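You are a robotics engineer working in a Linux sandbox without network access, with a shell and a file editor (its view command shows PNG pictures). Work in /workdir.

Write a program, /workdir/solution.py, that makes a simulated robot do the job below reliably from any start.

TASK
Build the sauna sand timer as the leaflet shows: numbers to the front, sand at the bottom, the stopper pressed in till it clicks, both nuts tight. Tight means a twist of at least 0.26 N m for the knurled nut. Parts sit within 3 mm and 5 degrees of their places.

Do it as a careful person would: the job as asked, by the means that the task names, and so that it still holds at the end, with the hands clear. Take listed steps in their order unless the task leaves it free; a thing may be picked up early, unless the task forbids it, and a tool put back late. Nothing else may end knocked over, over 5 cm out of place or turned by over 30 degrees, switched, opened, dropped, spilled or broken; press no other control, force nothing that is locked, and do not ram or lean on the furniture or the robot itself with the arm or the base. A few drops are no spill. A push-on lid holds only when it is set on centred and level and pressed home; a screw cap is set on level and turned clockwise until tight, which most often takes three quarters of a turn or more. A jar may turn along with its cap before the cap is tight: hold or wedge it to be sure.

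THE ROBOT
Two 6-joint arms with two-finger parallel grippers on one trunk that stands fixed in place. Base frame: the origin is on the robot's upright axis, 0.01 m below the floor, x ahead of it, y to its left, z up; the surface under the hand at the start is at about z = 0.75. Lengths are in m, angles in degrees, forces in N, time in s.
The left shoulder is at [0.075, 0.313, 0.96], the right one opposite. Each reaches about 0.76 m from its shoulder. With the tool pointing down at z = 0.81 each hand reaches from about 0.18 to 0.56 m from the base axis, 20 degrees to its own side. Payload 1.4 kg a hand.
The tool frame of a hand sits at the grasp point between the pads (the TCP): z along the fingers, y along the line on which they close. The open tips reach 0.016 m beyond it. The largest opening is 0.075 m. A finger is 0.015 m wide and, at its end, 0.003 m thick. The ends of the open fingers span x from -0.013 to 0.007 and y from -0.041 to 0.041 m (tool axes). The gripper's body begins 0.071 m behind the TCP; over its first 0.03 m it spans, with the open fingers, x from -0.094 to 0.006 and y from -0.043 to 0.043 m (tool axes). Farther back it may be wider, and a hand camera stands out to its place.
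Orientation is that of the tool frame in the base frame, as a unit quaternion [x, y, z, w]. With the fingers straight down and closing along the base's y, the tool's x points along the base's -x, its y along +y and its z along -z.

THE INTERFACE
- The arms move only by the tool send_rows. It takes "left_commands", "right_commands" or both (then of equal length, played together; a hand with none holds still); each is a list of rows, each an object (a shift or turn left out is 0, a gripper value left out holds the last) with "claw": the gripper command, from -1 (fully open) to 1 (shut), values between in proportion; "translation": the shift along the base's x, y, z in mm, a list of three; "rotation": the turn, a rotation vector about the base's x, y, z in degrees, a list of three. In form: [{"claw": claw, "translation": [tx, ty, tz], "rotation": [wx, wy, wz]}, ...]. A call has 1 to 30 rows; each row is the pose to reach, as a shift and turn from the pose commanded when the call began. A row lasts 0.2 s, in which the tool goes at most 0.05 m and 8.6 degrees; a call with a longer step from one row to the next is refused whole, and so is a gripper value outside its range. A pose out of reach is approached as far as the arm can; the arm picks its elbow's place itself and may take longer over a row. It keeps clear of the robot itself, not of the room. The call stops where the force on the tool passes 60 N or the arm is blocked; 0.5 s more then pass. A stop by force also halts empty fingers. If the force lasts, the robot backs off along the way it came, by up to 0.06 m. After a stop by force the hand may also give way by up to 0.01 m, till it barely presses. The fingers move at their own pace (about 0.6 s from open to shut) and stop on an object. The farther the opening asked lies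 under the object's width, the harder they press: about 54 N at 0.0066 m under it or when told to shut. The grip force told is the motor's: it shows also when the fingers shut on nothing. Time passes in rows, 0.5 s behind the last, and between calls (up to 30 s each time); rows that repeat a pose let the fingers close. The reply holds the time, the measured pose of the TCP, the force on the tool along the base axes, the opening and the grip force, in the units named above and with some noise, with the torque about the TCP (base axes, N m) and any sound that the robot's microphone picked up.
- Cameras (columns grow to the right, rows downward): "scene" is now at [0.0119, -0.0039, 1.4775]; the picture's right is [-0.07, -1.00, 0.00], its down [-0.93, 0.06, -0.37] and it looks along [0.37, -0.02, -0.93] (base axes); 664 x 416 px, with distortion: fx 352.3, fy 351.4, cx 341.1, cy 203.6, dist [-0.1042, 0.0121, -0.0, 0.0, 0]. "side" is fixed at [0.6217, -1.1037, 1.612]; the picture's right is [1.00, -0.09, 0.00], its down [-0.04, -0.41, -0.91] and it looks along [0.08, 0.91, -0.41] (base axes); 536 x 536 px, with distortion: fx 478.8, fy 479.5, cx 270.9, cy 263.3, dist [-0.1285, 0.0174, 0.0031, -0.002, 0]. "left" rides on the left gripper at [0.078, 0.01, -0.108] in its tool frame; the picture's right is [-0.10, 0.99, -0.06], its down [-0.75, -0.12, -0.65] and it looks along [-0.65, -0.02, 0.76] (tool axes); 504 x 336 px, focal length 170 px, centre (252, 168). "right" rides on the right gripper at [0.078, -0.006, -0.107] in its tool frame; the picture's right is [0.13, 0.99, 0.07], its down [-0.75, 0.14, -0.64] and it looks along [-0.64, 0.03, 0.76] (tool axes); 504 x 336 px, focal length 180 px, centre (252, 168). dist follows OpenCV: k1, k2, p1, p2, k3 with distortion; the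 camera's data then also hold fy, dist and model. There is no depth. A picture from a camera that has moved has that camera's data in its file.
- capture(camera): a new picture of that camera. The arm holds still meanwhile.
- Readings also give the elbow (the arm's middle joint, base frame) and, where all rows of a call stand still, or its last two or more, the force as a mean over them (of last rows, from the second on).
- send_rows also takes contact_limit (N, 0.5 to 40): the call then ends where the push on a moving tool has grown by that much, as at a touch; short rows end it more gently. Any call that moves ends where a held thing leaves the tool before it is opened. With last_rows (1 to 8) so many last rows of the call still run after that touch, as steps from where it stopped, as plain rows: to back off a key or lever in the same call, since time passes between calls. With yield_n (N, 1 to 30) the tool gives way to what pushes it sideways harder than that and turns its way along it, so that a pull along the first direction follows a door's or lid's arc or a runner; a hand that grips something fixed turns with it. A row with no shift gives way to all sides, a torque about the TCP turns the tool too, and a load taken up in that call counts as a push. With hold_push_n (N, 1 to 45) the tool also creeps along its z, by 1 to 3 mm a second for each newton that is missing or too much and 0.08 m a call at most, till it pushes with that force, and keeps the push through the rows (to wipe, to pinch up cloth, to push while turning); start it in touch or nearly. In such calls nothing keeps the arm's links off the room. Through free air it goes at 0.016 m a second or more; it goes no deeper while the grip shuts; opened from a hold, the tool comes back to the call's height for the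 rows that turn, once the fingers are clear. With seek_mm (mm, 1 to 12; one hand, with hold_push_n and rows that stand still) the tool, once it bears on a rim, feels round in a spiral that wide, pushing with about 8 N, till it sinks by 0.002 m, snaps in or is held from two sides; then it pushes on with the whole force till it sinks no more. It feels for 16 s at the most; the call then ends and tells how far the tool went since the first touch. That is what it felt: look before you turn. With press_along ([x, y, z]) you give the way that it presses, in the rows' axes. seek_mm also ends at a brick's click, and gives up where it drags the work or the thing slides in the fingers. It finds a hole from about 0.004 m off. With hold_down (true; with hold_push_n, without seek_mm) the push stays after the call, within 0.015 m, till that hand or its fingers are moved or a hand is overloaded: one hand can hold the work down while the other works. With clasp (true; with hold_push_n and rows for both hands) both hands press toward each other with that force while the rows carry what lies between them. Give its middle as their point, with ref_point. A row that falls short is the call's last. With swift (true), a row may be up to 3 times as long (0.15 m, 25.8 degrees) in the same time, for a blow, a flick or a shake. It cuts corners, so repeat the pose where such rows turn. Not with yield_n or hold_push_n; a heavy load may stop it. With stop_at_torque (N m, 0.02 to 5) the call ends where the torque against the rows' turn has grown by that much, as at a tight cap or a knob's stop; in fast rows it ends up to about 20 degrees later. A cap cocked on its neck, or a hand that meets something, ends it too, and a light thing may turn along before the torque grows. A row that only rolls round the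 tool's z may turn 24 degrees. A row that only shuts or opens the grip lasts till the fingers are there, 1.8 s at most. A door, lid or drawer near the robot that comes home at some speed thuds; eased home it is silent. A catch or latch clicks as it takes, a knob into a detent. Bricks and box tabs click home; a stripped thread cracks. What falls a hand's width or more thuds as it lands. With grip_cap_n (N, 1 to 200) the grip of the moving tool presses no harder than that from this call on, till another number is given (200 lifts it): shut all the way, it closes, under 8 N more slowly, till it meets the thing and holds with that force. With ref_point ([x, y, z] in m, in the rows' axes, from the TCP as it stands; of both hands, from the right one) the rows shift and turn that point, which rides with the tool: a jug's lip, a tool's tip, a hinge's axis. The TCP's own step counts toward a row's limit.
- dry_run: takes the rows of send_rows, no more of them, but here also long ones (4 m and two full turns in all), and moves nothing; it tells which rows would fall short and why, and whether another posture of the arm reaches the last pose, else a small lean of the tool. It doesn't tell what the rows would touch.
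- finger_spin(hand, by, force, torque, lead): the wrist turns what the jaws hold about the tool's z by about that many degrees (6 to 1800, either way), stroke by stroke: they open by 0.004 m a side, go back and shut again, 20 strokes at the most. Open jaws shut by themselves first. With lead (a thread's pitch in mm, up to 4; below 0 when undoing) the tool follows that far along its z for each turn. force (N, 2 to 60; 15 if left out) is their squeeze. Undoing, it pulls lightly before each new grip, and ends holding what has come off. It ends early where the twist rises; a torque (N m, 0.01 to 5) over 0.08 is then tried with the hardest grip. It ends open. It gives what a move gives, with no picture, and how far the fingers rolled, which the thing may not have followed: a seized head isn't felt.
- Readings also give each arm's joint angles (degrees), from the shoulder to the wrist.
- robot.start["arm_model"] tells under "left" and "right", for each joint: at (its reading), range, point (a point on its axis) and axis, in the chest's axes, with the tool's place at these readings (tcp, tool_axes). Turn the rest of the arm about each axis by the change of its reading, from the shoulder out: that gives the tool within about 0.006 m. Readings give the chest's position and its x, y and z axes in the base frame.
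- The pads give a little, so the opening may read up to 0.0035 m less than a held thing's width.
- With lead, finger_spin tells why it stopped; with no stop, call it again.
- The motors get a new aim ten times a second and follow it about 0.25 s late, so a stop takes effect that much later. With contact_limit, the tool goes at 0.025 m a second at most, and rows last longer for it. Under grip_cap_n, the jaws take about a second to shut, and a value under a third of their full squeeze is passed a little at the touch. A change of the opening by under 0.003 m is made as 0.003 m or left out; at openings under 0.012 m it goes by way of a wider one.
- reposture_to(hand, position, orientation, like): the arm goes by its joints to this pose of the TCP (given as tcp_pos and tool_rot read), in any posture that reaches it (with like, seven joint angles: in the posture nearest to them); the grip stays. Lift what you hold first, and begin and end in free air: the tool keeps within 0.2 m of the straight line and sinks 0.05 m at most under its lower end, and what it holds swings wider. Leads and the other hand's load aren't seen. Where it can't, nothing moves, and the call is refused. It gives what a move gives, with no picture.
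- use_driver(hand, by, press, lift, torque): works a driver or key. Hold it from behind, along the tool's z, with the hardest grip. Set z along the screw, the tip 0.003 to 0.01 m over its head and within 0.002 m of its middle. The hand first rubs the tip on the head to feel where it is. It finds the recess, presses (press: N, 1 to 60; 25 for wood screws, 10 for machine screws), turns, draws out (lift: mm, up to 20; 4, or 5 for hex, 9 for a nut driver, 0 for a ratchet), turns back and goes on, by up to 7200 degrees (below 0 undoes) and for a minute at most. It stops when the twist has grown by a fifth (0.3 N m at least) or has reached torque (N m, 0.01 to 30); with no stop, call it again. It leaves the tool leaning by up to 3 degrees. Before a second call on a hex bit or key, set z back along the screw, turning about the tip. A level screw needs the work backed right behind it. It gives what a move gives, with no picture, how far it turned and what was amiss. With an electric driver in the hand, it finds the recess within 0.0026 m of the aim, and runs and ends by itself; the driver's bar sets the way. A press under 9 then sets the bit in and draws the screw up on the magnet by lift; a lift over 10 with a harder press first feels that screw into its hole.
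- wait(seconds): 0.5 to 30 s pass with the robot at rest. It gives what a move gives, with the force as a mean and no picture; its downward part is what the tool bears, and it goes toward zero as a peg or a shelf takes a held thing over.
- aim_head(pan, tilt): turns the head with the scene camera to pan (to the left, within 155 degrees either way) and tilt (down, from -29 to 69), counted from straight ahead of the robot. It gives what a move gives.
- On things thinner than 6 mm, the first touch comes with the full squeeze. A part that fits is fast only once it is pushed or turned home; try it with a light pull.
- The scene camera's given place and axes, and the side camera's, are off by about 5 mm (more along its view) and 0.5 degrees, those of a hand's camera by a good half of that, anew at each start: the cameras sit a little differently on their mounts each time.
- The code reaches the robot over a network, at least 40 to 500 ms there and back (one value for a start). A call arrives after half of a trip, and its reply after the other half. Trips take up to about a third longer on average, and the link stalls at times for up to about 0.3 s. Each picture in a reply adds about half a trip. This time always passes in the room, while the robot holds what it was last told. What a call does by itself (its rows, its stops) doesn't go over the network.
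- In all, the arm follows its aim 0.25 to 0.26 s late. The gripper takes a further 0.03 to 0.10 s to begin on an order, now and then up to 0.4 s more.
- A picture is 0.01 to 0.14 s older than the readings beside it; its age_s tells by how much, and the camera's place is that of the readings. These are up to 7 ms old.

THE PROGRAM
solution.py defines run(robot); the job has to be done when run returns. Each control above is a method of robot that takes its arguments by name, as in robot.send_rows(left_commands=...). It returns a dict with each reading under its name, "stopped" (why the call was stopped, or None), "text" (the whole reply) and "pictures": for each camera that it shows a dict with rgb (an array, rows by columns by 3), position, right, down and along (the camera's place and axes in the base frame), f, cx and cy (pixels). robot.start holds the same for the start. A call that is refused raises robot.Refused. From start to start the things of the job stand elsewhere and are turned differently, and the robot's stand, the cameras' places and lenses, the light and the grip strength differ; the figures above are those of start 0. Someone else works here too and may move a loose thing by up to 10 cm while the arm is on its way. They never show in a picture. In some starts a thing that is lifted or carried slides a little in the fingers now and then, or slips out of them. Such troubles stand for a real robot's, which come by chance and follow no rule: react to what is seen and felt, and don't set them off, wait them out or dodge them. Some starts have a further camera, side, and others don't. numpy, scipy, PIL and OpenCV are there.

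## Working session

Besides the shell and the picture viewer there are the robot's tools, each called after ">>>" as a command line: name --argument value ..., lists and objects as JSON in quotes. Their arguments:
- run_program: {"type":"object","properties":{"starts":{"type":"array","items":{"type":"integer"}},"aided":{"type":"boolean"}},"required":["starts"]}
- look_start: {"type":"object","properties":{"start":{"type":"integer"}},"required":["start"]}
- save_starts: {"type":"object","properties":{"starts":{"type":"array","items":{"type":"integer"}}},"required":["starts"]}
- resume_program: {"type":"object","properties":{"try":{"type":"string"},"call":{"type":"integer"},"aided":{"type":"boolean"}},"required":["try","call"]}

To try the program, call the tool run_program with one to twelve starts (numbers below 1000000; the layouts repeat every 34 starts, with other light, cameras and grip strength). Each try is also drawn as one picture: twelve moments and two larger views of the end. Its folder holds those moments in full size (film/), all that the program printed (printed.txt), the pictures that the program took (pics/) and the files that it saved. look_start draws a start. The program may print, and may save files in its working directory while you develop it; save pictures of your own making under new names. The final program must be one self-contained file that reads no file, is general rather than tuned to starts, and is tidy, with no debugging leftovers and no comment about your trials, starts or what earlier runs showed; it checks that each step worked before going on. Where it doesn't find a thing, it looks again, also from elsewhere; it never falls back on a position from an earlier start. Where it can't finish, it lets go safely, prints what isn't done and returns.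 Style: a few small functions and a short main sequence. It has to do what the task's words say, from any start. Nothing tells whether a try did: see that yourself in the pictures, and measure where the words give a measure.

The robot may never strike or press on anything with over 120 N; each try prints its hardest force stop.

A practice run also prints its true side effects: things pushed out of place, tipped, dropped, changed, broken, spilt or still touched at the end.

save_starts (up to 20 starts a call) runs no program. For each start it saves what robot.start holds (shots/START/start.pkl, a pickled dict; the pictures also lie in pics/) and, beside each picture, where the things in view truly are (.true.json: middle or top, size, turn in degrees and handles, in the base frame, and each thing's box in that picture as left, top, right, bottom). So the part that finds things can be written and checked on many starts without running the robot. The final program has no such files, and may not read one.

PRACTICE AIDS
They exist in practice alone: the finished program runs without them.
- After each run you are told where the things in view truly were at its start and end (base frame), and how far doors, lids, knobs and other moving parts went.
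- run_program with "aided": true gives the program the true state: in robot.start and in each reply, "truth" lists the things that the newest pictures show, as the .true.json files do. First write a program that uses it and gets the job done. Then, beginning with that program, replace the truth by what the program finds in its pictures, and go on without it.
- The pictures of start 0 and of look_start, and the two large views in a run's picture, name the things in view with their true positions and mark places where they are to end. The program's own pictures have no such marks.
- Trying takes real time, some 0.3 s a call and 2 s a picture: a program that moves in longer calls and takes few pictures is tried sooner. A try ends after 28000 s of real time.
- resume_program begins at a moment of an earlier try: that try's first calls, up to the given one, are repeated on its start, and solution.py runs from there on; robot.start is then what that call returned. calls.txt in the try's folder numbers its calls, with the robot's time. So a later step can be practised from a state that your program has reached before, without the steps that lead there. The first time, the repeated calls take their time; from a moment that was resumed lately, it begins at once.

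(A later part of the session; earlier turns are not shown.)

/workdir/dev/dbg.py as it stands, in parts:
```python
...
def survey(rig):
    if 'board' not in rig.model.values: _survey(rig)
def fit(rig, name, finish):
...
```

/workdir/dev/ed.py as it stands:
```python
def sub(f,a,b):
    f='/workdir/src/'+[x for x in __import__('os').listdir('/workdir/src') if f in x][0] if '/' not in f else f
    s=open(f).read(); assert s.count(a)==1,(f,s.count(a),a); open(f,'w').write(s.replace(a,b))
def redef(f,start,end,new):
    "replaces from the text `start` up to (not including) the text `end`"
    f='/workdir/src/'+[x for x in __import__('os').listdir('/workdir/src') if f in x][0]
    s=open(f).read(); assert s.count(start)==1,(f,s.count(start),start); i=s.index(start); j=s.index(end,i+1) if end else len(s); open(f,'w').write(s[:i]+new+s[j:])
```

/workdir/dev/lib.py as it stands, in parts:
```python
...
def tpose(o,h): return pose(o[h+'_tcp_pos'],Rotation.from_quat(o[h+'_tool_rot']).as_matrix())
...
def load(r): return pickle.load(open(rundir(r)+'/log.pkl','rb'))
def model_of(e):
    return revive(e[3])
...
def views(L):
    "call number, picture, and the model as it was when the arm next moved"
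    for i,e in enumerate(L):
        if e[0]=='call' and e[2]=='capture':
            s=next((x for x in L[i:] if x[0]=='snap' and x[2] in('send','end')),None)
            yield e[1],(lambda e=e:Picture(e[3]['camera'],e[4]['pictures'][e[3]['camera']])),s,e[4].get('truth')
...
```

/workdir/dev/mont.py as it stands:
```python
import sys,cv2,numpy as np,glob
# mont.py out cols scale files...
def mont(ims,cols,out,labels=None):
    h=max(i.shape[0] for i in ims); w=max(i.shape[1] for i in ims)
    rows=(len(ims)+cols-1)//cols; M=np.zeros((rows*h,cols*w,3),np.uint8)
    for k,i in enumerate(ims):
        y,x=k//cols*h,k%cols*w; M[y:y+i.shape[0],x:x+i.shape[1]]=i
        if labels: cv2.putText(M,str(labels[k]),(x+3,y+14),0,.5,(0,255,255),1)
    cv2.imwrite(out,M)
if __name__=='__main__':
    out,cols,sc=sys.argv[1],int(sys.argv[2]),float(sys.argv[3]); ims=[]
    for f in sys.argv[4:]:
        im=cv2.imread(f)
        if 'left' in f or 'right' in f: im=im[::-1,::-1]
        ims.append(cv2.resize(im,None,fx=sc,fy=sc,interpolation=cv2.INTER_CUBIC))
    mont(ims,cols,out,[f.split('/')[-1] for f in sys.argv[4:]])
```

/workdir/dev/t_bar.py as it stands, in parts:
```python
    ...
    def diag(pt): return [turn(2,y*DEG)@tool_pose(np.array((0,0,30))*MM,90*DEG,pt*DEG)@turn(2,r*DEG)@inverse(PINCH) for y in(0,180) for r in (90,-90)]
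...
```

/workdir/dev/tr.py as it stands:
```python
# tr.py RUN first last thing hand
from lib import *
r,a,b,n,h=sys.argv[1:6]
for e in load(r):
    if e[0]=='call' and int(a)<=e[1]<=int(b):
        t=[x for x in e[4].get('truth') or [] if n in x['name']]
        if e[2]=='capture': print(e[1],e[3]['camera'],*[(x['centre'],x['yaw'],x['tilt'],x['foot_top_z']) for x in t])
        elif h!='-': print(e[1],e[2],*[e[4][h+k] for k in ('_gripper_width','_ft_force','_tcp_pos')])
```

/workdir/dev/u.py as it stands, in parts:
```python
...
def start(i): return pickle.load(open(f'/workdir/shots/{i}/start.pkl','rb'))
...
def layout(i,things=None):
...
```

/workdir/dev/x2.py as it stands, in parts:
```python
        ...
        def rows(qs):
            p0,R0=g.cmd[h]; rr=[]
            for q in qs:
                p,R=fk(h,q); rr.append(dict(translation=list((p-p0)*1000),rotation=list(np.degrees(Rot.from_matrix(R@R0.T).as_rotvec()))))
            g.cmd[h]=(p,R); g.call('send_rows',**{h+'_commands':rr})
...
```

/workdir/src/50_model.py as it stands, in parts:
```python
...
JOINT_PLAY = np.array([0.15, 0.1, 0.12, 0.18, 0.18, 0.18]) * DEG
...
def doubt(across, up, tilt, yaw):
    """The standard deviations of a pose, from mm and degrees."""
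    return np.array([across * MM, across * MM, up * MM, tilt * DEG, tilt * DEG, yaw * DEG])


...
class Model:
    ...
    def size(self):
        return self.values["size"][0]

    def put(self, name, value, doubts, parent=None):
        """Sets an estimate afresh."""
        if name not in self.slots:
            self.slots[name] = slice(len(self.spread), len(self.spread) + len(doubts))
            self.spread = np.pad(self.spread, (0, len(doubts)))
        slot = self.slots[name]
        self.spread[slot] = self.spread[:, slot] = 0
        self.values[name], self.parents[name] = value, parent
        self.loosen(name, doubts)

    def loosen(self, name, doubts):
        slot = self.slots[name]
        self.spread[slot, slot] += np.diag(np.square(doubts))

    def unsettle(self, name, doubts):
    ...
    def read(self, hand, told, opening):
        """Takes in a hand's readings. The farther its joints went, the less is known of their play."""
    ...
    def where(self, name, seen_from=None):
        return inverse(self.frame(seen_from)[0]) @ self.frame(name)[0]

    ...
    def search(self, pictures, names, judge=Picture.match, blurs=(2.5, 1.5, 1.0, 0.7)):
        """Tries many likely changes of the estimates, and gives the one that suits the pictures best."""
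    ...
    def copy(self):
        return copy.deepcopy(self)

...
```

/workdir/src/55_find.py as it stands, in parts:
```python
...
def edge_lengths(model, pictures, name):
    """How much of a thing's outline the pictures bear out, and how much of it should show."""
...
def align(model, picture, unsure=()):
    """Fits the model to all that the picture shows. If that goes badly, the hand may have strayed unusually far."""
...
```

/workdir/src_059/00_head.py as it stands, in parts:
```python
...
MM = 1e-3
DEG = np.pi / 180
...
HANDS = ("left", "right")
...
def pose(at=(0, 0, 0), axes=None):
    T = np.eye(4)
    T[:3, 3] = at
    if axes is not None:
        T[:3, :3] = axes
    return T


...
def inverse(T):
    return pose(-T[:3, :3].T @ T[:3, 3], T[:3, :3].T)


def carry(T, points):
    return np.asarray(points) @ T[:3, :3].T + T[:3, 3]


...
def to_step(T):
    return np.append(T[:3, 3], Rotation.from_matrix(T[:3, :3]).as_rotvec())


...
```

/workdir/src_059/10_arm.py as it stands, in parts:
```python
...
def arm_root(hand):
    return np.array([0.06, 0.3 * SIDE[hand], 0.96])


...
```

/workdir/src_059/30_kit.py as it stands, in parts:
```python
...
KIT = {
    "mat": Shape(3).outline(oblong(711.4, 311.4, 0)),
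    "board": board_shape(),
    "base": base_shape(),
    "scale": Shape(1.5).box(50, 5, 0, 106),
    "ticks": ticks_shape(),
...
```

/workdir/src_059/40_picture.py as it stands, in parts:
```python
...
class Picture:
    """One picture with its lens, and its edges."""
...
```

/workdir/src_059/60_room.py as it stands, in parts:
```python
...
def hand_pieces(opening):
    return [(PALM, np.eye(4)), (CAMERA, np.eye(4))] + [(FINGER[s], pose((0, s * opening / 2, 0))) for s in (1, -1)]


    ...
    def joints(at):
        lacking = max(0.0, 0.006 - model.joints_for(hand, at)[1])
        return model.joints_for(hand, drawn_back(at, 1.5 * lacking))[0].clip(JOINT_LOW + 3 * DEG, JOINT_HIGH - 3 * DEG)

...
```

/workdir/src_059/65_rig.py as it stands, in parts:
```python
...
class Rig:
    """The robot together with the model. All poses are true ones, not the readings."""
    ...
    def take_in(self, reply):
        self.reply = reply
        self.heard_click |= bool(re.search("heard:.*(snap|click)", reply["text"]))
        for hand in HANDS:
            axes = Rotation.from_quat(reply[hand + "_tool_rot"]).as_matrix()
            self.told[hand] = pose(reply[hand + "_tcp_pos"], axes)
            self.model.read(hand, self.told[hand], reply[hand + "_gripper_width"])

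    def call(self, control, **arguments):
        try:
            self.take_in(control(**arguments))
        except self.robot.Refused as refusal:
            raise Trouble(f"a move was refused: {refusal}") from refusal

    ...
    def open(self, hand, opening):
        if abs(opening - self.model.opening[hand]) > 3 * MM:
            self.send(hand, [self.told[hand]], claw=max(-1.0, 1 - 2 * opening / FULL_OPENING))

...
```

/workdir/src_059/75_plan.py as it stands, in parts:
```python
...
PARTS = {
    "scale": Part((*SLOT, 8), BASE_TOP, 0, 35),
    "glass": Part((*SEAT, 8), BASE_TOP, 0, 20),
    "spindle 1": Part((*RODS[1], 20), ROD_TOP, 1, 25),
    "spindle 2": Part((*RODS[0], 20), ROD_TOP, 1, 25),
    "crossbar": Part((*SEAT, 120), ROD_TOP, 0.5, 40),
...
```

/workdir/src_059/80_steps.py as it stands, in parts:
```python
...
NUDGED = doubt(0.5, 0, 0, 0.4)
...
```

View /workdir/pics/b.png

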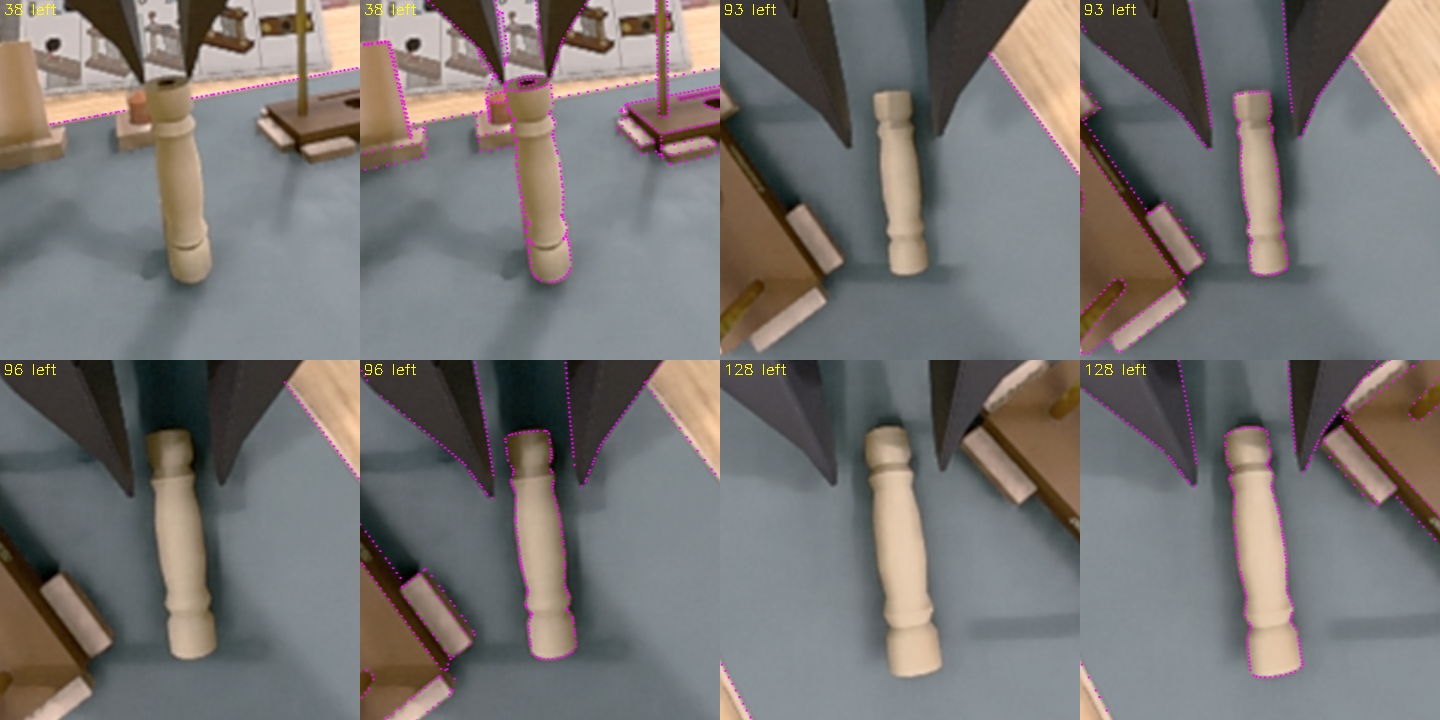

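```bash
cd /workdir/dev; cat t_batch.py; cat u.py | head -60; python tr.py 060_start37 93 102 "spindle" left | cut -c1-200;  python tr.py 060_start37 125 136 "spindle" left | cut -c1-200; python tr.py 060_start37 209 218 "spindle" left | cut -c1-200; python tr.py 060_start37 62 67 "spindle" left | cut -c1-200;
```

```text
# t_batch.py START HAND RUN... : camera poses from single pictures, then a batch fit of the arm's errors
from lib import *
from scipy.optimize import least_squares
np.set_printoptions(precision=2,suppress=True,linewidth=200)
st,h=sys.argv[1:3]; f=f'/tmp/batch_{st}_{h}.pkl'
if not os.path.exists(f):
    rows=[]; ref=None
    for r in sys.argv[3:]:
        L=load(f'{r}_start{st}'); lastq=0; end=model_of(L[-1]); ref=ref or end
        for c,pic,s,tr in views(L):
            m=model_of(s); q=m.joints[h]; p=pic()
            if p.camera!=h or np.abs(q-lastq).max()<6*DEG: continue
            lastq=q; m.spread*=0; m.values['size']=ref.values['size']; m.values['base']=end.values['base']; names=['board','base']
            m.loosen(h+' lens',doubt(6,6,1.2,1.2)); m.loosen('base',NUDGED); m.fit([p],names,step=m.search([p],names))
            fo,e=np.sum([edge_lengths(m,[p],n) for n in names],0); sl=m.slots[h+' lens']
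            if e>100 and fo/e>.68: rows.append((r,c,q,m.backlash[h],m.where(h+' lens','board'),m.spread[sl,sl].copy()))
    first=next(x for x in L if x[0]=='snap' and h+' lens' in x[3]['values']); o=L[0][4]; P=Picture(h,o['pictures'][h])
    pickle.dump((rows,{k:v for k,v in vars(ref).items() if k!='parts'},inverse(tpose(o,h))@P.told_pose),open(f,'wb'))
rows,v,lens=pickle.load(open(f,'rb')); ref=Model(); vars(ref).update(v); m=Model(); m.put(h+' lens',lens,doubt(2.5,3.5,.35,.35),h); m.put('board',ref.values['board'],doubt(5,5,.02,.5))
keys=[h+' root',h+' zeros',h,h+' lens','board']; idx=np.concatenate([np.arange(len(m.spread))[m.slots[k]] for k in keys]); sd=np.sqrt(np.diag(m.spread))[idx]; v0=dict(m.values); m.opening[h]=.05
Q=np.array([r[2] for r in rows]); W=[np.linalg.inv(np.linalg.cholesky(r[5]+np.diag(doubt(1,1,.25,.25)**2))) for r in rows]
def errs(x,g):
    s=np.zeros(len(m.spread)); s[idx]=x[:30]*sd; m.shift(v0,s); out=[]
    for r in rows:
        m.joints[h]=r[2]+(r[2]-Q.mean(0))*x[30:36]*g; m.backlash[h]=r[3]; out.append(to_step(inverse(m.where(h+' lens','board'))@r[4]))
    return np.array(out)
for w,g in((1,0),(.2,0),(1,.02)):
    x=least_squares(lambda x:np.concatenate([*(a@e for a,e in zip(W,errs(x,g))),w*x]),np.zeros(36),loss='soft_l1',f_scale=2).x; E=errs(x,g)/doubt(1,1,1,1)
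    print(len(rows),'prior weight',w,'gain',x[30:]*g*100,'rms',np.sqrt((E**2).mean(0)))
    print('   ',*[f'{k}{a}' for k,a in zip('RZHLB',((x[:30]*sd).reshape(5,6)/[doubt(1,1,1,1),[DEG]*6,*[doubt(1,1,1,1)]*3]).round(1))])
    if w==1 and not g:
        for i in np.argsort(-np.abs(E[:,:3]).max(1))[:5]: print('      ',rows[i][:2],(Q[i]/DEG).round(0),E[i].round(1))
import json,pickle,glob,os,numpy as np,cv2,sys
sys.path.insert(0,'/workdir/dev')
from mont import mont
np.set_printoptions(precision=4,suppress=True,linewidth=170)
def truth(i):
    T={}
    for f in glob.glob(f'/workdir/shots/{i}/pics/*.true.json'):
        for t in json.load(open(f))['things']: T[(t['name'],tuple(t['centre']))]=t
    return [T[k] for k in sorted(T)]
def start(i): return pickle.load(open(f'/workdir/shots/{i}/start.pkl','rb'))
def proj(c,P):
    R=np.array([c['right'],c['down'],c['along']]); q=(np.asarray(P)-c['position'])@R.T
    x,y=q[...,0]/q[...,2],q[...,1]/q[...,2]
    if c.get('dist') is not None:
        k1,k2,p1,p2,k3=c['dist']; r=x*x+y*y; g=1+k1*r+k2*r*r+k3*r**3
        x,y=x*g+2*p1*x*y+p2*(r+2*x*x),y*g+p1*(r+2*y*y)+2*p2*x*y
    return np.stack([c['f']*x+c['cx'],c.get('fy',c['f'])*y+c['cy']],-1)
def crop(f,x,y,w,h,s):
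    im=cv2.imread(f) if isinstance(f,str) else f
    if isinstance(f,str) and ('left' in f or 'right' in f): im=im[::-1,::-1]
    M=np.array([[s,0,-s*x],[0,s,-s*y]],float)
    return cv2.warpAffine(np.ascontiguousarray(im),M,(int(w*s),int(h*s)),flags=cv2.INTER_CUBIC)
NM={'minute scale':'scale','sand glass':'glass','timer crossbar':'crossbar','rubber stopper':'stopper','timer base':'base','sand timer kit board':'board','spindle':'spindle #','timer washer':'washer #','knurled nut':'nut #','timer leaflet':'leaflet'}
def _P(p,a):
    T=np.eye(4); T[:3,3]=p; c,s=np.cos(a),np.sin(a); T[:2,:2]=[[c,-s],[s,c]]; return T
def layout(i,things=None):
    "true poses (foot frames) and k; board/base inferred where the truth lacks them"
    TT={};cnt={}
    for t in things or truth(i):
        n=NM.get(t['name'],'other'); cnt[n]=cnt.get(n,0)+1; TT[n.replace('#',str(cnt[n]))]=_P([*t['centre'][:2],t['foot_top_z'][0]],np.radians(t['yaw']))
        if n=='crossbar': k=t['size'][0]/.15
    if 'base' not in TT:
        g=TT['glass'][:2,3]; w=(TT['washer 1']+TT['washer 2'])[:2,3]/2; a=np.arctan2(*(w-g)[::-1])-np.arctan2(-90.5,465)
        B=_P([*g,TT['nut 1'][2,3]],a)@_P([.19*k,-.0905*k,0],0); TT['board']=B; TT['base']=B@_P([0,.0333*k,0],0)
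    else: TT['board']=TT['base']@_P([0,-.0333*k,0],0)
    return TT,k
93 left ([0.476, 0.381, 0.806], 88.0, 0, [0.76, 0.852]) ([0.44, 0.155, 0.769], 146.0, 90, [0.756, 0.781])
94 send_rows 0.036 [0.2, 0.1, -0.2] [0.4303, 0.1331, 0.7898]
95 wait 0.036 [1.0, 0.4, 1.0] [0.4303, 0.1331, 0.7898]
96 left ([0.476, 0.381, 0.806], 88.0, 0, [0.76, 0.852]) ([0.44, 0.155, 0.769], 146.0, 90, [0.756, 0.781])
97 send_rows 0.0281 [0.9, -0.4, -1.7] [0.4301, 0.1345, 0.789]
98 send_rows 0.0281 [-1.5, -0.3, 2.2] [0.4301, 0.131, 0.783]
99 send_rows 0.0281 [-1.6, 0.2, 3.9] [0.4318, 0.1312, 0.7829]
100 send_rows 0.0278 [-1.7, 0.1, 4.4] [0.4292, 0.1314, 0.7828]
101 send_rows 0.0278 [-3.2, -0.4, 5.4] [0.4281, 0.1319, 0.783]
102 send_rows 0.0278 [-3.2, -0.5, 6.4] [0.4283, 0.1346, 0.783]
125 left ([0.477, 0.382, 0.806], 88.0, 0, [0.76, 0.852]) ([0.44, 0.155, 0.769], 146.0, 90, [0.756, 0.781])
126 send_rows 0.0437 [0.4, -0.1, 0.0] [0.4539, 0.1857, 0.7886]
127 wait 0.0437 [0.8, -0.8, 0.9] [0.4539, 0.1857, 0.7886]
128 left ([0.477, 0.382, 0.806], 88.0, 0, [0.76, 0.852]) ([0.44, 0.155, 0.769], 146.0, 90, [0.756, 0.781])
129 send_rows 0.0268 [-1.6, 0.5, -0.1] [0.4522, 0.1879, 0.7875]
130 send_rows 0.027 [1.4, 1.6, 3.1] [0.4561, 0.1839, 0.7799]
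131 send_rows 0.0268 [0.8, 1.8, 5.2] [0.4545, 0.1851, 0.7795]
132 send_rows 0.0268 [2.2, 1.6, 6.1] [0.4556, 0.1844, 0.7797]
133 send_rows 0.0268 [-1.1, 2.1, 5.7] [0.4542, 0.1849, 0.78]
134 send_rows 0.027 [1.9, 2.1, 6.9] [0.455, 0.1853, 0.7795]
135 send_rows 0.027 [0.4, 3.2, 6.4] [0.4547, 0.1843, 0.7794]
136 send_rows 0.027 [0.2, 2.3, 7.7] [0.4549, 0.1849, 0.7794]
209 left ([0.477, 0.381, 0.806], 88.0, 0, [0.76, 0.852]) ([0.463, 0.176, 0.769], -16.0, 90, [0.756, 0.781])
210 send_rows 0.0355 [-0.1, 0.4, 0.4] [0.4696, 0.2089, 0.7853]
211 wait 0.0355 [0.3, 0.5, 1.0] [0.4696, 0.2089, 0.7853]
212 left ([0.477, 0.381, 0.806], 88.0, 0, [0.76, 0.852]) ([0.463, 0.176, 0.769], -16.0, 90, [0.756, 0.781])
213 send_rows 0.0276 [3.8, 0.4, -0.1] [0.4695, 0.2092, 0.7854]
214 send_rows 0.0278 [1.4, 1.1, 5.3] [0.4728, 0.2071, 0.7803]
215 send_rows 0.0278 [0.1, 1.4, 5.3] [0.472, 0.2067, 0.7806]
216 send_rows 0.0278 [-0.4, 1.0, 8.5] [0.4718, 0.2068, 0.7804]
217 send_rows 0.0276 [-0.5, 1.8, 11.3] [0.4721, 0.2064, 0.7805]
218 send_rows 0.0278 [0.9, 2.0, 11.1] [0.473, 0.2063, 0.7803]
62 left ([0.476, 0.381, 0.806], 88.0, 0, [0.76, 0.852]) ([0.465, 0.24, 0.769], -117.0, 90, [0.756, 0.781])
63 send_rows 0.036 [0.4, -0.2, 0.3] [0.4658, 0.2428, 0.7888]
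64 wait 0.036 [0.2, 0.8, 0.8] [0.4658, 0.2428, 0.7888]
65 left ([0.476, 0.381, 0.806], 88.0, 0, [0.76, 0.852]) ([0.465, 0.24, 0.769], -117.0, 90, [0.756, 0.781])
66 send_rows 0.036 [0.0, -0.4, 0.7] [0.4665, 0.2428, 0.7769]
67 send_rows 0.0175 [0.2, -1.6, -0.6] [0.4654, 0.2435, 0.7767]
```

```bash
cd /workdir/dev; export OMP_NUM_THREADS=1; cat > x9.py <<'EOF'
from lib import *
np.set_printoptions(precision=1,suppress=True,linewidth=200)
L=load(sys.argv[1]); h=sys.argv[2]; name=sys.argv[3]; names=['board','base']
def q(m,p): fo,e=np.sum([edge_lengths(m,[p],n) for n in names],0); return round(fo/e,2),round(e)
def tip(m):
    T=m.where(h,'board'); return min(carry(T@at,s.corners)[:,2].min() for s,at in hand_pieces(m.opening[h]))/MM
for c,pic,s,tr in views(L):
    if str(c) in sys.argv[4].split(','):
        m=model_of(s); p=pic(); t=m.copy(); t.spread*=0; t.loosen(h,doubt(6,6,1.5,1.5)); t.fit([p],names,step=t.search([p],names))
        print(c,(m.joints[h]/DEG).round(0),'tip',round(tip(m),1),round(tip(t),1),q(m,p),q(t,p),'part',carry(m.where(name,'board'),np.array([[0,0,0],[0,0,.1*m.size]]))[:,2]/MM,'stray',m.values[h+' stray']/MM,'play',m.values[h+' play']/DEG, 'sd',np.sqrt(np.diag(t.spread))[t.slots[h]][:3]/MM,'k',round(m.size,3))
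print('lens',m.values[h+' lens'][:3,3]/MM,'hand',to_step(m.values[h])/doubt(1,1,1,1),'zeros',m.values[h+' zeros']/DEG,'root',to_step(pose(-arm_root(h))@m.values[h+' root'])/doubt(1,1,1,1))
o=L[0][4]; P=Picture(h,o['pictures'][h]); print((inverse(tpose(o,h))@P.told_pose)[:3,3]/MM,P.focal)
EOF
python x9.py 060_start37 left "spindle 1" 30,33,62,65,93,96,125,128,159,162,209,212,238,241
```

```text
30 [  3.  10. 123.  13.  86.  -8.] tip 116.5 116.8 (np.float64(0.77), 364) (np.float64(0.77), 362) part [-0.  94.5] stray [-1.3 -0.3  0. ] play [ 0.  -0.   0.   0.  -0.   0.1] sd [0.2 0.3 0.3] k 0.945
33 [  3.  15. 128.   4.  86.  -7.] tip 74.4 74.6 (np.float64(0.76), 369) (np.float64(0.76), 367) part [-0.  94.4] stray [-1.1 -0.4  0.1] play [ 0.   0.   0.   0.1 -0.   0. ] sd [0.1 0.2 0.2] k 0.944
62 [  9.  43.  82.  51.  88. -18.] tip 51.1 51.2 (np.float64(0.75), 355) (np.float64(0.75), 354) part [10.5 10.5] stray [-0.3  0.1 -1.4] play [ 0.   0.   0.  -0.1 -0.  -0. ] sd [0.1 0.2 0.1] k 0.942
65 [  9.  46.  84.  46.  89. -18.] tip 17.5 17.8 (np.float64(0.74), 304) (np.float64(0.75), 306) part [10.5 10.5] stray [-0.4  0.2 -1.4] play [ 0.   0.   0.  -0.1 -0.1 -0. ] sd [0.1 0.2 0.1] k 0.942
93 [ 43.  48.  87.  57. 124. -79.] tip 49.0 48.8 (np.float64(0.83), 486) (np.float64(0.84), 485) part [10.5 10.5] stray [-0.  -0.6 -0. ] play [-0.   0.   0.   0.  -0.3  0. ] sd [0.2 0.1 0.2] k 0.941
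96 [ 43.  52.  89.  50. 125. -79.] tip 12.7 12.5 (np.float64(0.86), 471) (np.float64(0.86), 472) part [10.4 10.4] stray [-0.1 -0.5 -0.2] play [-0.   0.   0.1 -0.1 -0.2  0.1] sd [0.1 0.1 0.1] k 0.941
125 [ 5. 58. 60. 76. 78. 60.] tip 48.5 48.3 (np.float64(0.86), 460) (np.float64(0.86), 463) part [10.5 10.5] stray [ 4.3 -1.2 -2.5] play [ 0.1  0.1 -0.  -0.1  0.3  0. ] sd [0.1 0.1 0.1] k 0.94
128 [ 6. 59. 66. 69. 77. 60.] tip 14.0 13.9 (np.float64(0.88), 477) (np.float64(0.89), 475) part [10.5 10.5] stray [ 3.7 -1.3 -2.3] play [ 0.1  0.   0.1 -0.1  0.2 -0. ] sd [0.1 0.1 0.1] k 0.94
159 [ 25.  29. 108.  34.  89. -98.] tip 46.5 46.4 (np.float64(0.82), 482) (np.float64(0.82), 482) part [10.4 10.3] stray [-0.4 -0.4  0.5] play [-0.  -0.  -0.  -0.  -0.1  0.1] sd [0.1 0.1 0.1] k 0.941
162 [ 26.  33. 111.  27.  89. -98.] tip 12.2 12.3 (np.float64(0.83), 507) (np.float64(0.82), 508) part [10.4 10.3] stray [-0.2 -0.6  0.9] play [ 0.   0.  -0.   0.2 -0.1  0.1] sd [0.1 0.1 0.1] k 0.94
209 [-1. 57. 65. 72. 69. 70.] tip 49.9 49.8 (np.float64(0.86), 429) (np.float64(0.86), 429) part [10.5 10.4] stray [ 3.7 -0.7 -2.1] play [ 0.1  0.1 -0.  -0.1  0.1 -0. ] sd [0.1 0.1 0.1] k 0.94
212 [-1. 59. 70. 66. 68. 70.] tip 13.9 13.9 (np.float64(0.86), 461) (np.float64(0.86), 460) part [10.4 10.4] stray [ 3.2 -0.7 -1.9] play [ 0.1 -0.   0.1 -0.   0.2  0. ] sd [0.1 0.1 0.1] k 0.94
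238 [ 1. 53. 70. 68. 76. 74.] tip 50.3 50.2 (np.float64(0.85), 426) (np.float64(0.86), 430) part [10.4 10.3] stray [ 1.  -0.9 -1.4] play [ 0.   0.  -0.  -0.1  0.1  0. ] sd [0.1 0.1 0.1] k 0.939
241 [ 1. 56. 73. 62. 76. 74.] tip 14.0 14.1 (np.float64(0.87), 447) (np.float64(0.87), 447) part [10.4 10.3] stray [ 1.2 -0.9 -1.4] play [ 0.   0.  -0.   0.   0.2  0.1] sd [0.1 0.1 0.1] k 0.939
lens [  80.5    0.3 -109.6] hand [ 1.6 -1.4 -2.1  0.1 -0.1  0.1] zeros [-0.3 -0.   0.2 -5.6 -2.3 -0.6] root [-12.2   3.6   1.   -0.1  -0.4   0.1]
[  82.1    4.3 -110. ] [156.8 156.8]
```

```bash
cd /workdir/dev; export OMP_NUM_THREADS=1; cat t_cal.py; python - <<'EOF'
from u import *
for i in list(range(0,34,3))+[37]:
    try: s=start(i)
    except Exception as e: continue
    print(i,layout(i)[1].__round__(3),[(c,round(p['f'],1),p.get('model'),p['cx'],p['cy']) for c,p in s['pictures'].items() if c in('left','right')])
L=pickle.load(open('/workdir/runs/060_start37/log.pkl','rb'))
print({k:v for k,v in L[0][4]['pictures']['left'].items() if k!='rgb'})
print([(t['name'],t['size']) for t in L[0][4]['truth']])
EOF
```

```text
# foot position with ticks, against the old estimate at the last look before it went in, and the tap that went in
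from lib import *
import lib,re
lib.say=lambda *a:0
for f in sys.argv[1:]: exec(open(f).read() if f.endswith('.py') else f,vars(lib))
D=pickle.load(open('scale_looks.pkl','rb')); out=[]
class R: pass
for d,nx in zip(D,D[1:]):
    if d['tag']==nx['tag']=='insert scale' and d['aligned']['parents']['scale'] in HANDS and nx['before']['parents']['scale']=='base':
        old=Model(); vars(old).update(d['after']); rig=R(); rig.model=m=Model(); vars(m).update(copy.deepcopy(d['aligned'])); pics=[Picture(*s) for s in d['shots']]
        rig.look=lambda *a,**k: pics; rig.grasp=d['rig']['grasp']; lib.look_in_hand(rig,'scale',[])
        s=to_step(inverse(old.where('scale','base'))@m.where('scale','base'))/doubt(1,1,1,1)
        txt=[l for l in open(f"../runs/{d['run']}/log.txt") if l[0]=='[' and d['call']<=int(l[1:l.index(']')])<nx['call'] and ' lower ' in l]
        ins=[np.array(re.search(r'\((.*?)\)',l)[1].split(),float) for l in txt]; ins=[v for v in ins if v[2]<9]
        print(d['run'],d['call'],[o.picture.camera[0]+str(len(o.uv)) for o in m.ticks(pics)],s.round(1),'in at',ins[0],'->',(ins[0]+s[:3]).round(1)[:2]); out.append([*s,*ins[0][:2],*(ins[0]+s[:3])[:2]])
print(np.median(out,0).round(2),np.std(out,0).round(2))
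0 1.0 [('right', 179.5, None, 252.0, 168.0), ('left', 169.7, None, 252.0, 168.0)]
3 0.927 [('right', 165.6, None, 252.0, 168.0), ('left', 157.0, None, 252.0, 168.0)]
6 0.927 [('right', 157.9, None, 252.0, 168.0), ('left', 176.1, None, 252.0, 168.0)]
9 0.947 [('right', 191.9, None, 252.0, 168.0), ('left', 196.5, None, 252.0, 168.0)]
12 0.98 [('right', 186.7, None, 252.0, 168.0), ('left', 195.9, None, 252.0, 168.0)]
15 0.947 [('right', 169.8, None, 252.0, 168.0), ('left', 160.5, None, 252.0, 168.0)]
18 0.947 [('right', 175.7, None, 252.0, 168.0), ('left', 188.9, None, 252.0, 168.0)]
21 0.993 [('right', 170.8, None, 252.0, 168.0), ('left', 182.1, None, 252.0, 168.0)]
24 0.987 [('right', 166.6, None, 252.0, 168.0), ('left', 166.7, None, 252.0, 168.0)]
27 0.953 [('right', 168.4, None, 252.0, 168.0), ('left', 183.8, None, 252.0, 168.0)]
30 0.973 [('right', 198.2, None, 252.0, 168.0), ('left', 157.3, None, 252.0, 168.0)]
33 0.933 [('right', 176.5, None, 252.0, 168.0), ('left', 190.7, None, 252.0, 168.0)]
{'position': array([0.1583, 0.4903, 1.0934]), 'right': array([0.1257, 0.9906, 0.0537]), 'down': array([ 0.8029, -0.1334,  0.5811]), 'along': array([ 0.5828, -0.0299, -0.812 ]), 'f': 156.8, 'cx': 252.0, 'cy': 168.0, 'age_s': 0.035}
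[('minute scale', [0.046, 0.005, 0.098]), ('sand glass', [0.024, 0.024, 0.108]), ('spindle', [0.019, 0.019, 0.093]), ('spindle', [0.019, 0.019, 0.093]), ('timer crossbar', [0.139, 0.041, 0.013]), ('timer washer', [0.021, 0.021, 0.004]), ('timer washer', [0.021, 0.021, 0.004]), ('rubber stopper', [0.032, 0.032, 0.021]), ('knurled nut', [0.024, 0.024, 0.017]), ('knurled nut', [0.024, 0.024, 0.017])]
```

```bash
cd /workdir/dev; export OMP_NUM_THREADS=1; cat > x10.py <<'EOF'
from lib import *
def true_k(L):
    S={'minute scale':(50,5,106),'sand glass':(26,26,116),'spindle':(21,21,100),'timer crossbar':(150,44,14),'timer base':(150,62,146.4),'sand timer kit board':(None,None,None)}
    T={t['name']:t['size'] for e in L if e[0]=='call' for t in e[4].get('truth') or []}
    v=[(a*1000,b) for n in S if n in T for a,b in zip(T[n],S[n]) if b and b>=100]; return sum(a for a,b in v)/sum(b for a,b in v),T.get('sand timer kit board')
if __name__=='__main__':
  for r in sys.argv[1:]:
    L=load(r); S=[x for x in L if x[0]=='snap']; out=[]
    for c in (4,10,16,40,100,200,400,800):
        s=next((x for x in S if x[1]>c),None)
        if s: sl=s[3]['slots']['size']; out.append('%.3f±%.4f'%(s[3]['values']['size'][0],np.sqrt(s[3]['spread'][sl,sl][0,0])))
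    k,b=true_k(L); print(r,'true %.3f'%k,b,*out)
EOF
python x10.py 060_start37 060_start114 051_start37 051_start38 051_start39 051_start41 059_start17 059_start23 058_start25 058_start43 058_start56
```

```text
060_start37 true 0.928 [0.668, 0.297, 0.039] 0.953±0.0039 0.951±0.0036 0.946±0.0033 0.945±0.0026 0.941±0.0013 0.940±0.0009
060_start114 true 0.981 [0.706, 0.314, 0.041] 0.985±0.0037 0.985±0.0035 0.984±0.0033 0.982±0.0028 0.981±0.0015 0.981±0.0012 0.981±0.0007 0.980±0.0006
051_start37 true 0.928 [0.668, 0.297, 0.039] 0.958±0.0038 0.953±0.0034 0.947±0.0029 0.938±0.0019 0.935±0.0014 0.925±0.0008 0.927±0.0004
051_start38 true 0.924 [0.666, 0.296, 0.039] 0.921±0.0039 0.923±0.0032 0.924±0.0029 0.924±0.0020 0.928±0.0013 0.930±0.0009 0.926±0.0005 0.925±0.0004
051_start39 true 0.968 [0.698, 0.31, 0.041] 0.980±0.0038 0.979±0.0034 0.976±0.0031 0.968±0.0022 0.970±0.0012 0.970±0.0009 0.969±0.0006 0.969±0.0005
051_start41 true 0.959 [0.69, 0.306, 0.04] 0.944±0.0036 0.945±0.0031 0.946±0.0029 0.949±0.0022 0.960±0.0013 0.961±0.0009 0.958±0.0006 0.957±0.0005
059_start17 true 0.928 [0.669, 0.297, 0.039] 0.927±0.0037 0.930±0.0032 0.928±0.0030 0.929±0.0022 0.931±0.0012
059_start23 true 0.951 [0.684, 0.304, 0.04] 0.949±0.0036 0.951±0.0032 0.950±0.0030 0.950±0.0023 0.950±0.0012 0.950±0.0008Traceback (most recent call last):
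  File "/workdir/dev/x10.py", line 8, in <module>
    L=load(r); S=[x for x in L if x[0]=='snap']; out=[]
  File "/workdir/dev/lib.py", line 16, in load
    def load(r): return pickle.load(open(rundir(r)+'/log.pkl','rb'))
                                    ~~~~^^^^^^^^^^^^^^^^^^^^^^^^^^^
FileNotFoundError: [Errno 2] No such file or directory: '/workdir/runs/058_start25/log.pkl'
```

```bash
cd /workdir/dev; export OMP_NUM_THREADS=1 OPENBLAS_NUM_THREADS=1
cat > /tmp/e.py <<'EOF'
from ed import *
sub('model','''        """Sets an estimate afresh."""''','''        """Sets an estimate afresh. A place on the kit grows and shrinks with the kit's size."""''')
sub('model','''        self.values[name], self.parents[name] = value, parent
        self.loosen(name, doubts)
''','''        self.values[name], self.parents[name] = value, parent
        if parent in KIT:
            change = np.eye(len(self.spread))
            change[slot, self.slots["size"]][:3, 0] = value[:3, 3] @ value[:3, :3] / self.size
            self.spread = change @ self.spread @ change.T
        self.loosen(name, doubts)
''')
EOF
PYTHONPATH=. python /tmp/e.py
cat > t_replay.py <<'EOF'
# t_replay.py "RUNS" [code] : replays readings and pictures; error of the predicted grasp point against the picture alone
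from lib import *
from x10 import true_k
import lib
lib.say=lambda *a: a[0]=='STRAYED' and a[2]>a[1]+.06 and print(*a)
for f in sys.argv[2:]: exec(open(f).read() if f.endswith('.py') else f,vars(lib))
np.set_printoptions(precision=2,suppress=True,linewidth=200)
names=['board','base']; ALL=[]
def q(m,p): fo,e=np.sum([edge_lengths(m,[p],n) for n in names],0); return fo/e if e>100 else np.nan
class Fake:
    Refused=KeyError
    def __init__(s,L): s.c=iter([e for e in L if e[0]=='call']); s.start=next(s.c)[4]
    def __getattr__(s,n): return lambda **k: setattr(s,'e',next(s.c)) or s.e[4]
def ks(m,k): return '%+.1f±%.1f'%(100*(m.size-k),100*np.sqrt(m.spread[0,0]))
for r in sys.argv[1].split():
    L=load(r); rig=Rig(Fake(L)); rig.drive=rig.travel=lambda *a,**k: rig.call(rig.robot.send_rows); survey(rig); m=rig.model; rows=[]; lastq={}; n=0; k0=true_k(L)[0]; K=[ks(m,k0)]
    for e in L[[id(x) for x in L].index(id(rig.robot.e))+1:]:
        if e[0]=='snap': rec=e[3]; tag=e[2] if e[2] not in('send','pic') else locals().get('tag',''); continue
        if 'mount nut' in tag or n>int(os.environ.get('N',80)): break
        if e[2]!='capture':
            for h in HANDS: m.read(h,tpose(e[4],h),e[4][h+'_gripper_width'])
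            continue
        h=e[3]['camera']; p=Picture(h,e[4]['pictures'][h]); m.backlash=copy.deepcopy(rec['backlash']); n+=1
        for k in PARTS: m.put(k,rec['values'][k],np.zeros(6),rec['parents'][k])
        if 'insert' in tag: m.loosen('base',NUDGED/2)
        b=m.copy(); lib.align(m,p,PARTS)
        if n in(4,10,20,40,80): K.append(ks(m,k0))
        if h in HANDS:
            t=m.copy(); t.spread*=0; t.loosen(h+' play',JOINT_PLAY*5); t.fit([p],names)
            if h in lastq and q(t,p)>0: rows.append((np.linalg.norm(m.joints[h]-lastq[h])/DEG,np.linalg.norm((t.where(h,'board')-b.where(h,'board'))[:3,3])/MM,q(b,p),q(m,p)))
            lastq[h]=m.joints[h]
    a=np.array(rows); ALL.append(a); near=a[:,0]<12
    print(r,*K,'| near',np.percentile(a[near,1],[50,90,100]),'far',np.percentile(a[~near,1],[50,90,100]),'after',np.nanpercentile(a[:,3],[0,50]),flush=True)
EOF
ls ../runs/*/log.pkl | tr '\n' ' '
(python t_replay.py "060_start37 051_start37 051_start41 051_start38" > /tmp/r1.txt 2>&1) & (python t_replay.py "059_start37 051_start39 060_start114 059_start23" > /tmp/r2.txt 2>&1); wait; echo; cat /tmp/r1.txt /tmp/r2.txt
```

```text
../runs/018_start28/log.pkl ../runs/018_start29/log.pkl ../runs/019_start28/log.pkl ../runs/019_start29/log.pkl ../runs/020_start29/log.pkl ../runs/021_start28/log.pkl ../runs/022_start28/log.pkl ../runs/023_start28/log.pkl ../runs/024_start28/log.pkl ../runs/025_start28/log.pkl ../runs/026_start28/log.pkl ../runs/027_start28/log.pkl ../runs/028_start28/log.pkl ../runs/030_start1/log.pkl ../runs/030_start28/log.pkl ../runs/037_start28/log.pkl ../runs/038_start1/log.pkl ../runs/038_start28/log.pkl ../runs/039_start1/log.pkl ../runs/039_start28/log.pkl ../runs/040_start1/log.pkl ../runs/040_start28/log.pkl ../runs/041_start1/log.pkl ../runs/042_start28/log.pkl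 ../runs/043_start1/log.pkl ../runs/044_start28/log.pkl ../runs/045_start46/log.pkl ../runs/045_start47/log.pkl ../runs/046_start48/log.pkl ../runs/046_start49/log.pkl ../runs/048_start40/log.pkl ../runs/048_start80/log.pkl ../runs/049_start40/log.pkl ../runs/050_start50/log.pkl ../runs/050_start53/log.pkl ../runs/051_start37/log.pkl ../runs/051_start38/log.pkl ../runs/051_start39/log.pkl ../runs/051_start41/log.pkl ../runs/052_start39/log.pkl ../runs/053_start39/log.pkl ../runs/054_start39/log.pkl ../runs/055_start114/log.pkl ../runs/055_start37/log.pkl ../runs/055_start43/log.pkl ../runs/055_start56/log.pkl ../runs/055_start73/log.pkl ../runs/055_start74/log.pkl ../runs/056_start114/log.pkl ../runs/056_start37/log.pkl ../runs/056_start43/log.pkl ../runs/056_start56/log.pkl ../runs/057_start114/log.pkl ../runs/057_start37/log.pkl ../runs/057_start43/log.pkl ../runs/057_start56/log.pkl ../runs/059_start114/log.pkl ../runs/059_start17/log.pkl ../runs/059_start23/log.pkl ../runs/059_start37/log.pkl ../runs/060_start114/log.pkl ../runs/060_start37/log.pkl ../runs/a_1/log.pkl ../runs/a_28/log.pkl ../runs/b_1/log.pkl ../runs/b_28/log.pkl 
060_start37 -0.2±0.7 +0.3±0.6 +0.0±0.5 +0.1±0.4 -0.4±0.3 | near [0.68 0.91 1.79] far [1.72 4.23 9.88] after [0.73 0.81]
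051_start37 +0.3±0.7 +0.5±0.6 +0.4±0.5 +0.2±0.4 -0.3±0.3 -0.1±0.2 | near [0.71 1.66 2.89] far [ 1.77  3.   14.13] after [0.7  0.78]
051_start41 -1.6±0.7 -1.1±0.6 -1.2±0.5 -0.3±0.4 -0.1±0.3 -0.3±0.2 | near [0.82 1.89 2.65] far [1.57 3.02 4.24] after [0.66 0.77]
051_start38 +0.6±0.7 +0.8±0.6 +0.4±0.5 +0.6±0.3 +0.6±0.3 +0.2±0.2 | near [0.64 1.24 2.1 ] far [1.78 3.38 4.05] after [0.66 0.76]
059_start37 +0.1±0.7 +0.5±0.6 +0.4±0.5 -0.2±0.4 | near [0.69 2.09 2.91] far [ 1.88 10.06 11.71] after [0.74 0.78]
051_start39 +0.1±0.7 +0.1±0.6 +0.1±0.5 +0.2±0.4 +0.1±0.3 +0.2±0.2 | near [0.55 1.83 2.43] far [1.4  2.93 4.32] after [0.69 0.78]
060_start114 -0.3±0.7 -0.3±0.6 -0.2±0.5 -0.3±0.4 -0.3±0.3 -0.2±0.2 | near [0.58 1.95 2.61] far [1.43 2.09 3.2 ] after [0.56 0.79]
059_start23 -0.2±0.7 +0.1±0.6 +0.0±0.5 +0.1±0.4 -0.1±0.3 | near [0.77 1.58 2.3 ] far [1.92 2.82 3.36] after [0.7  0.77]
```

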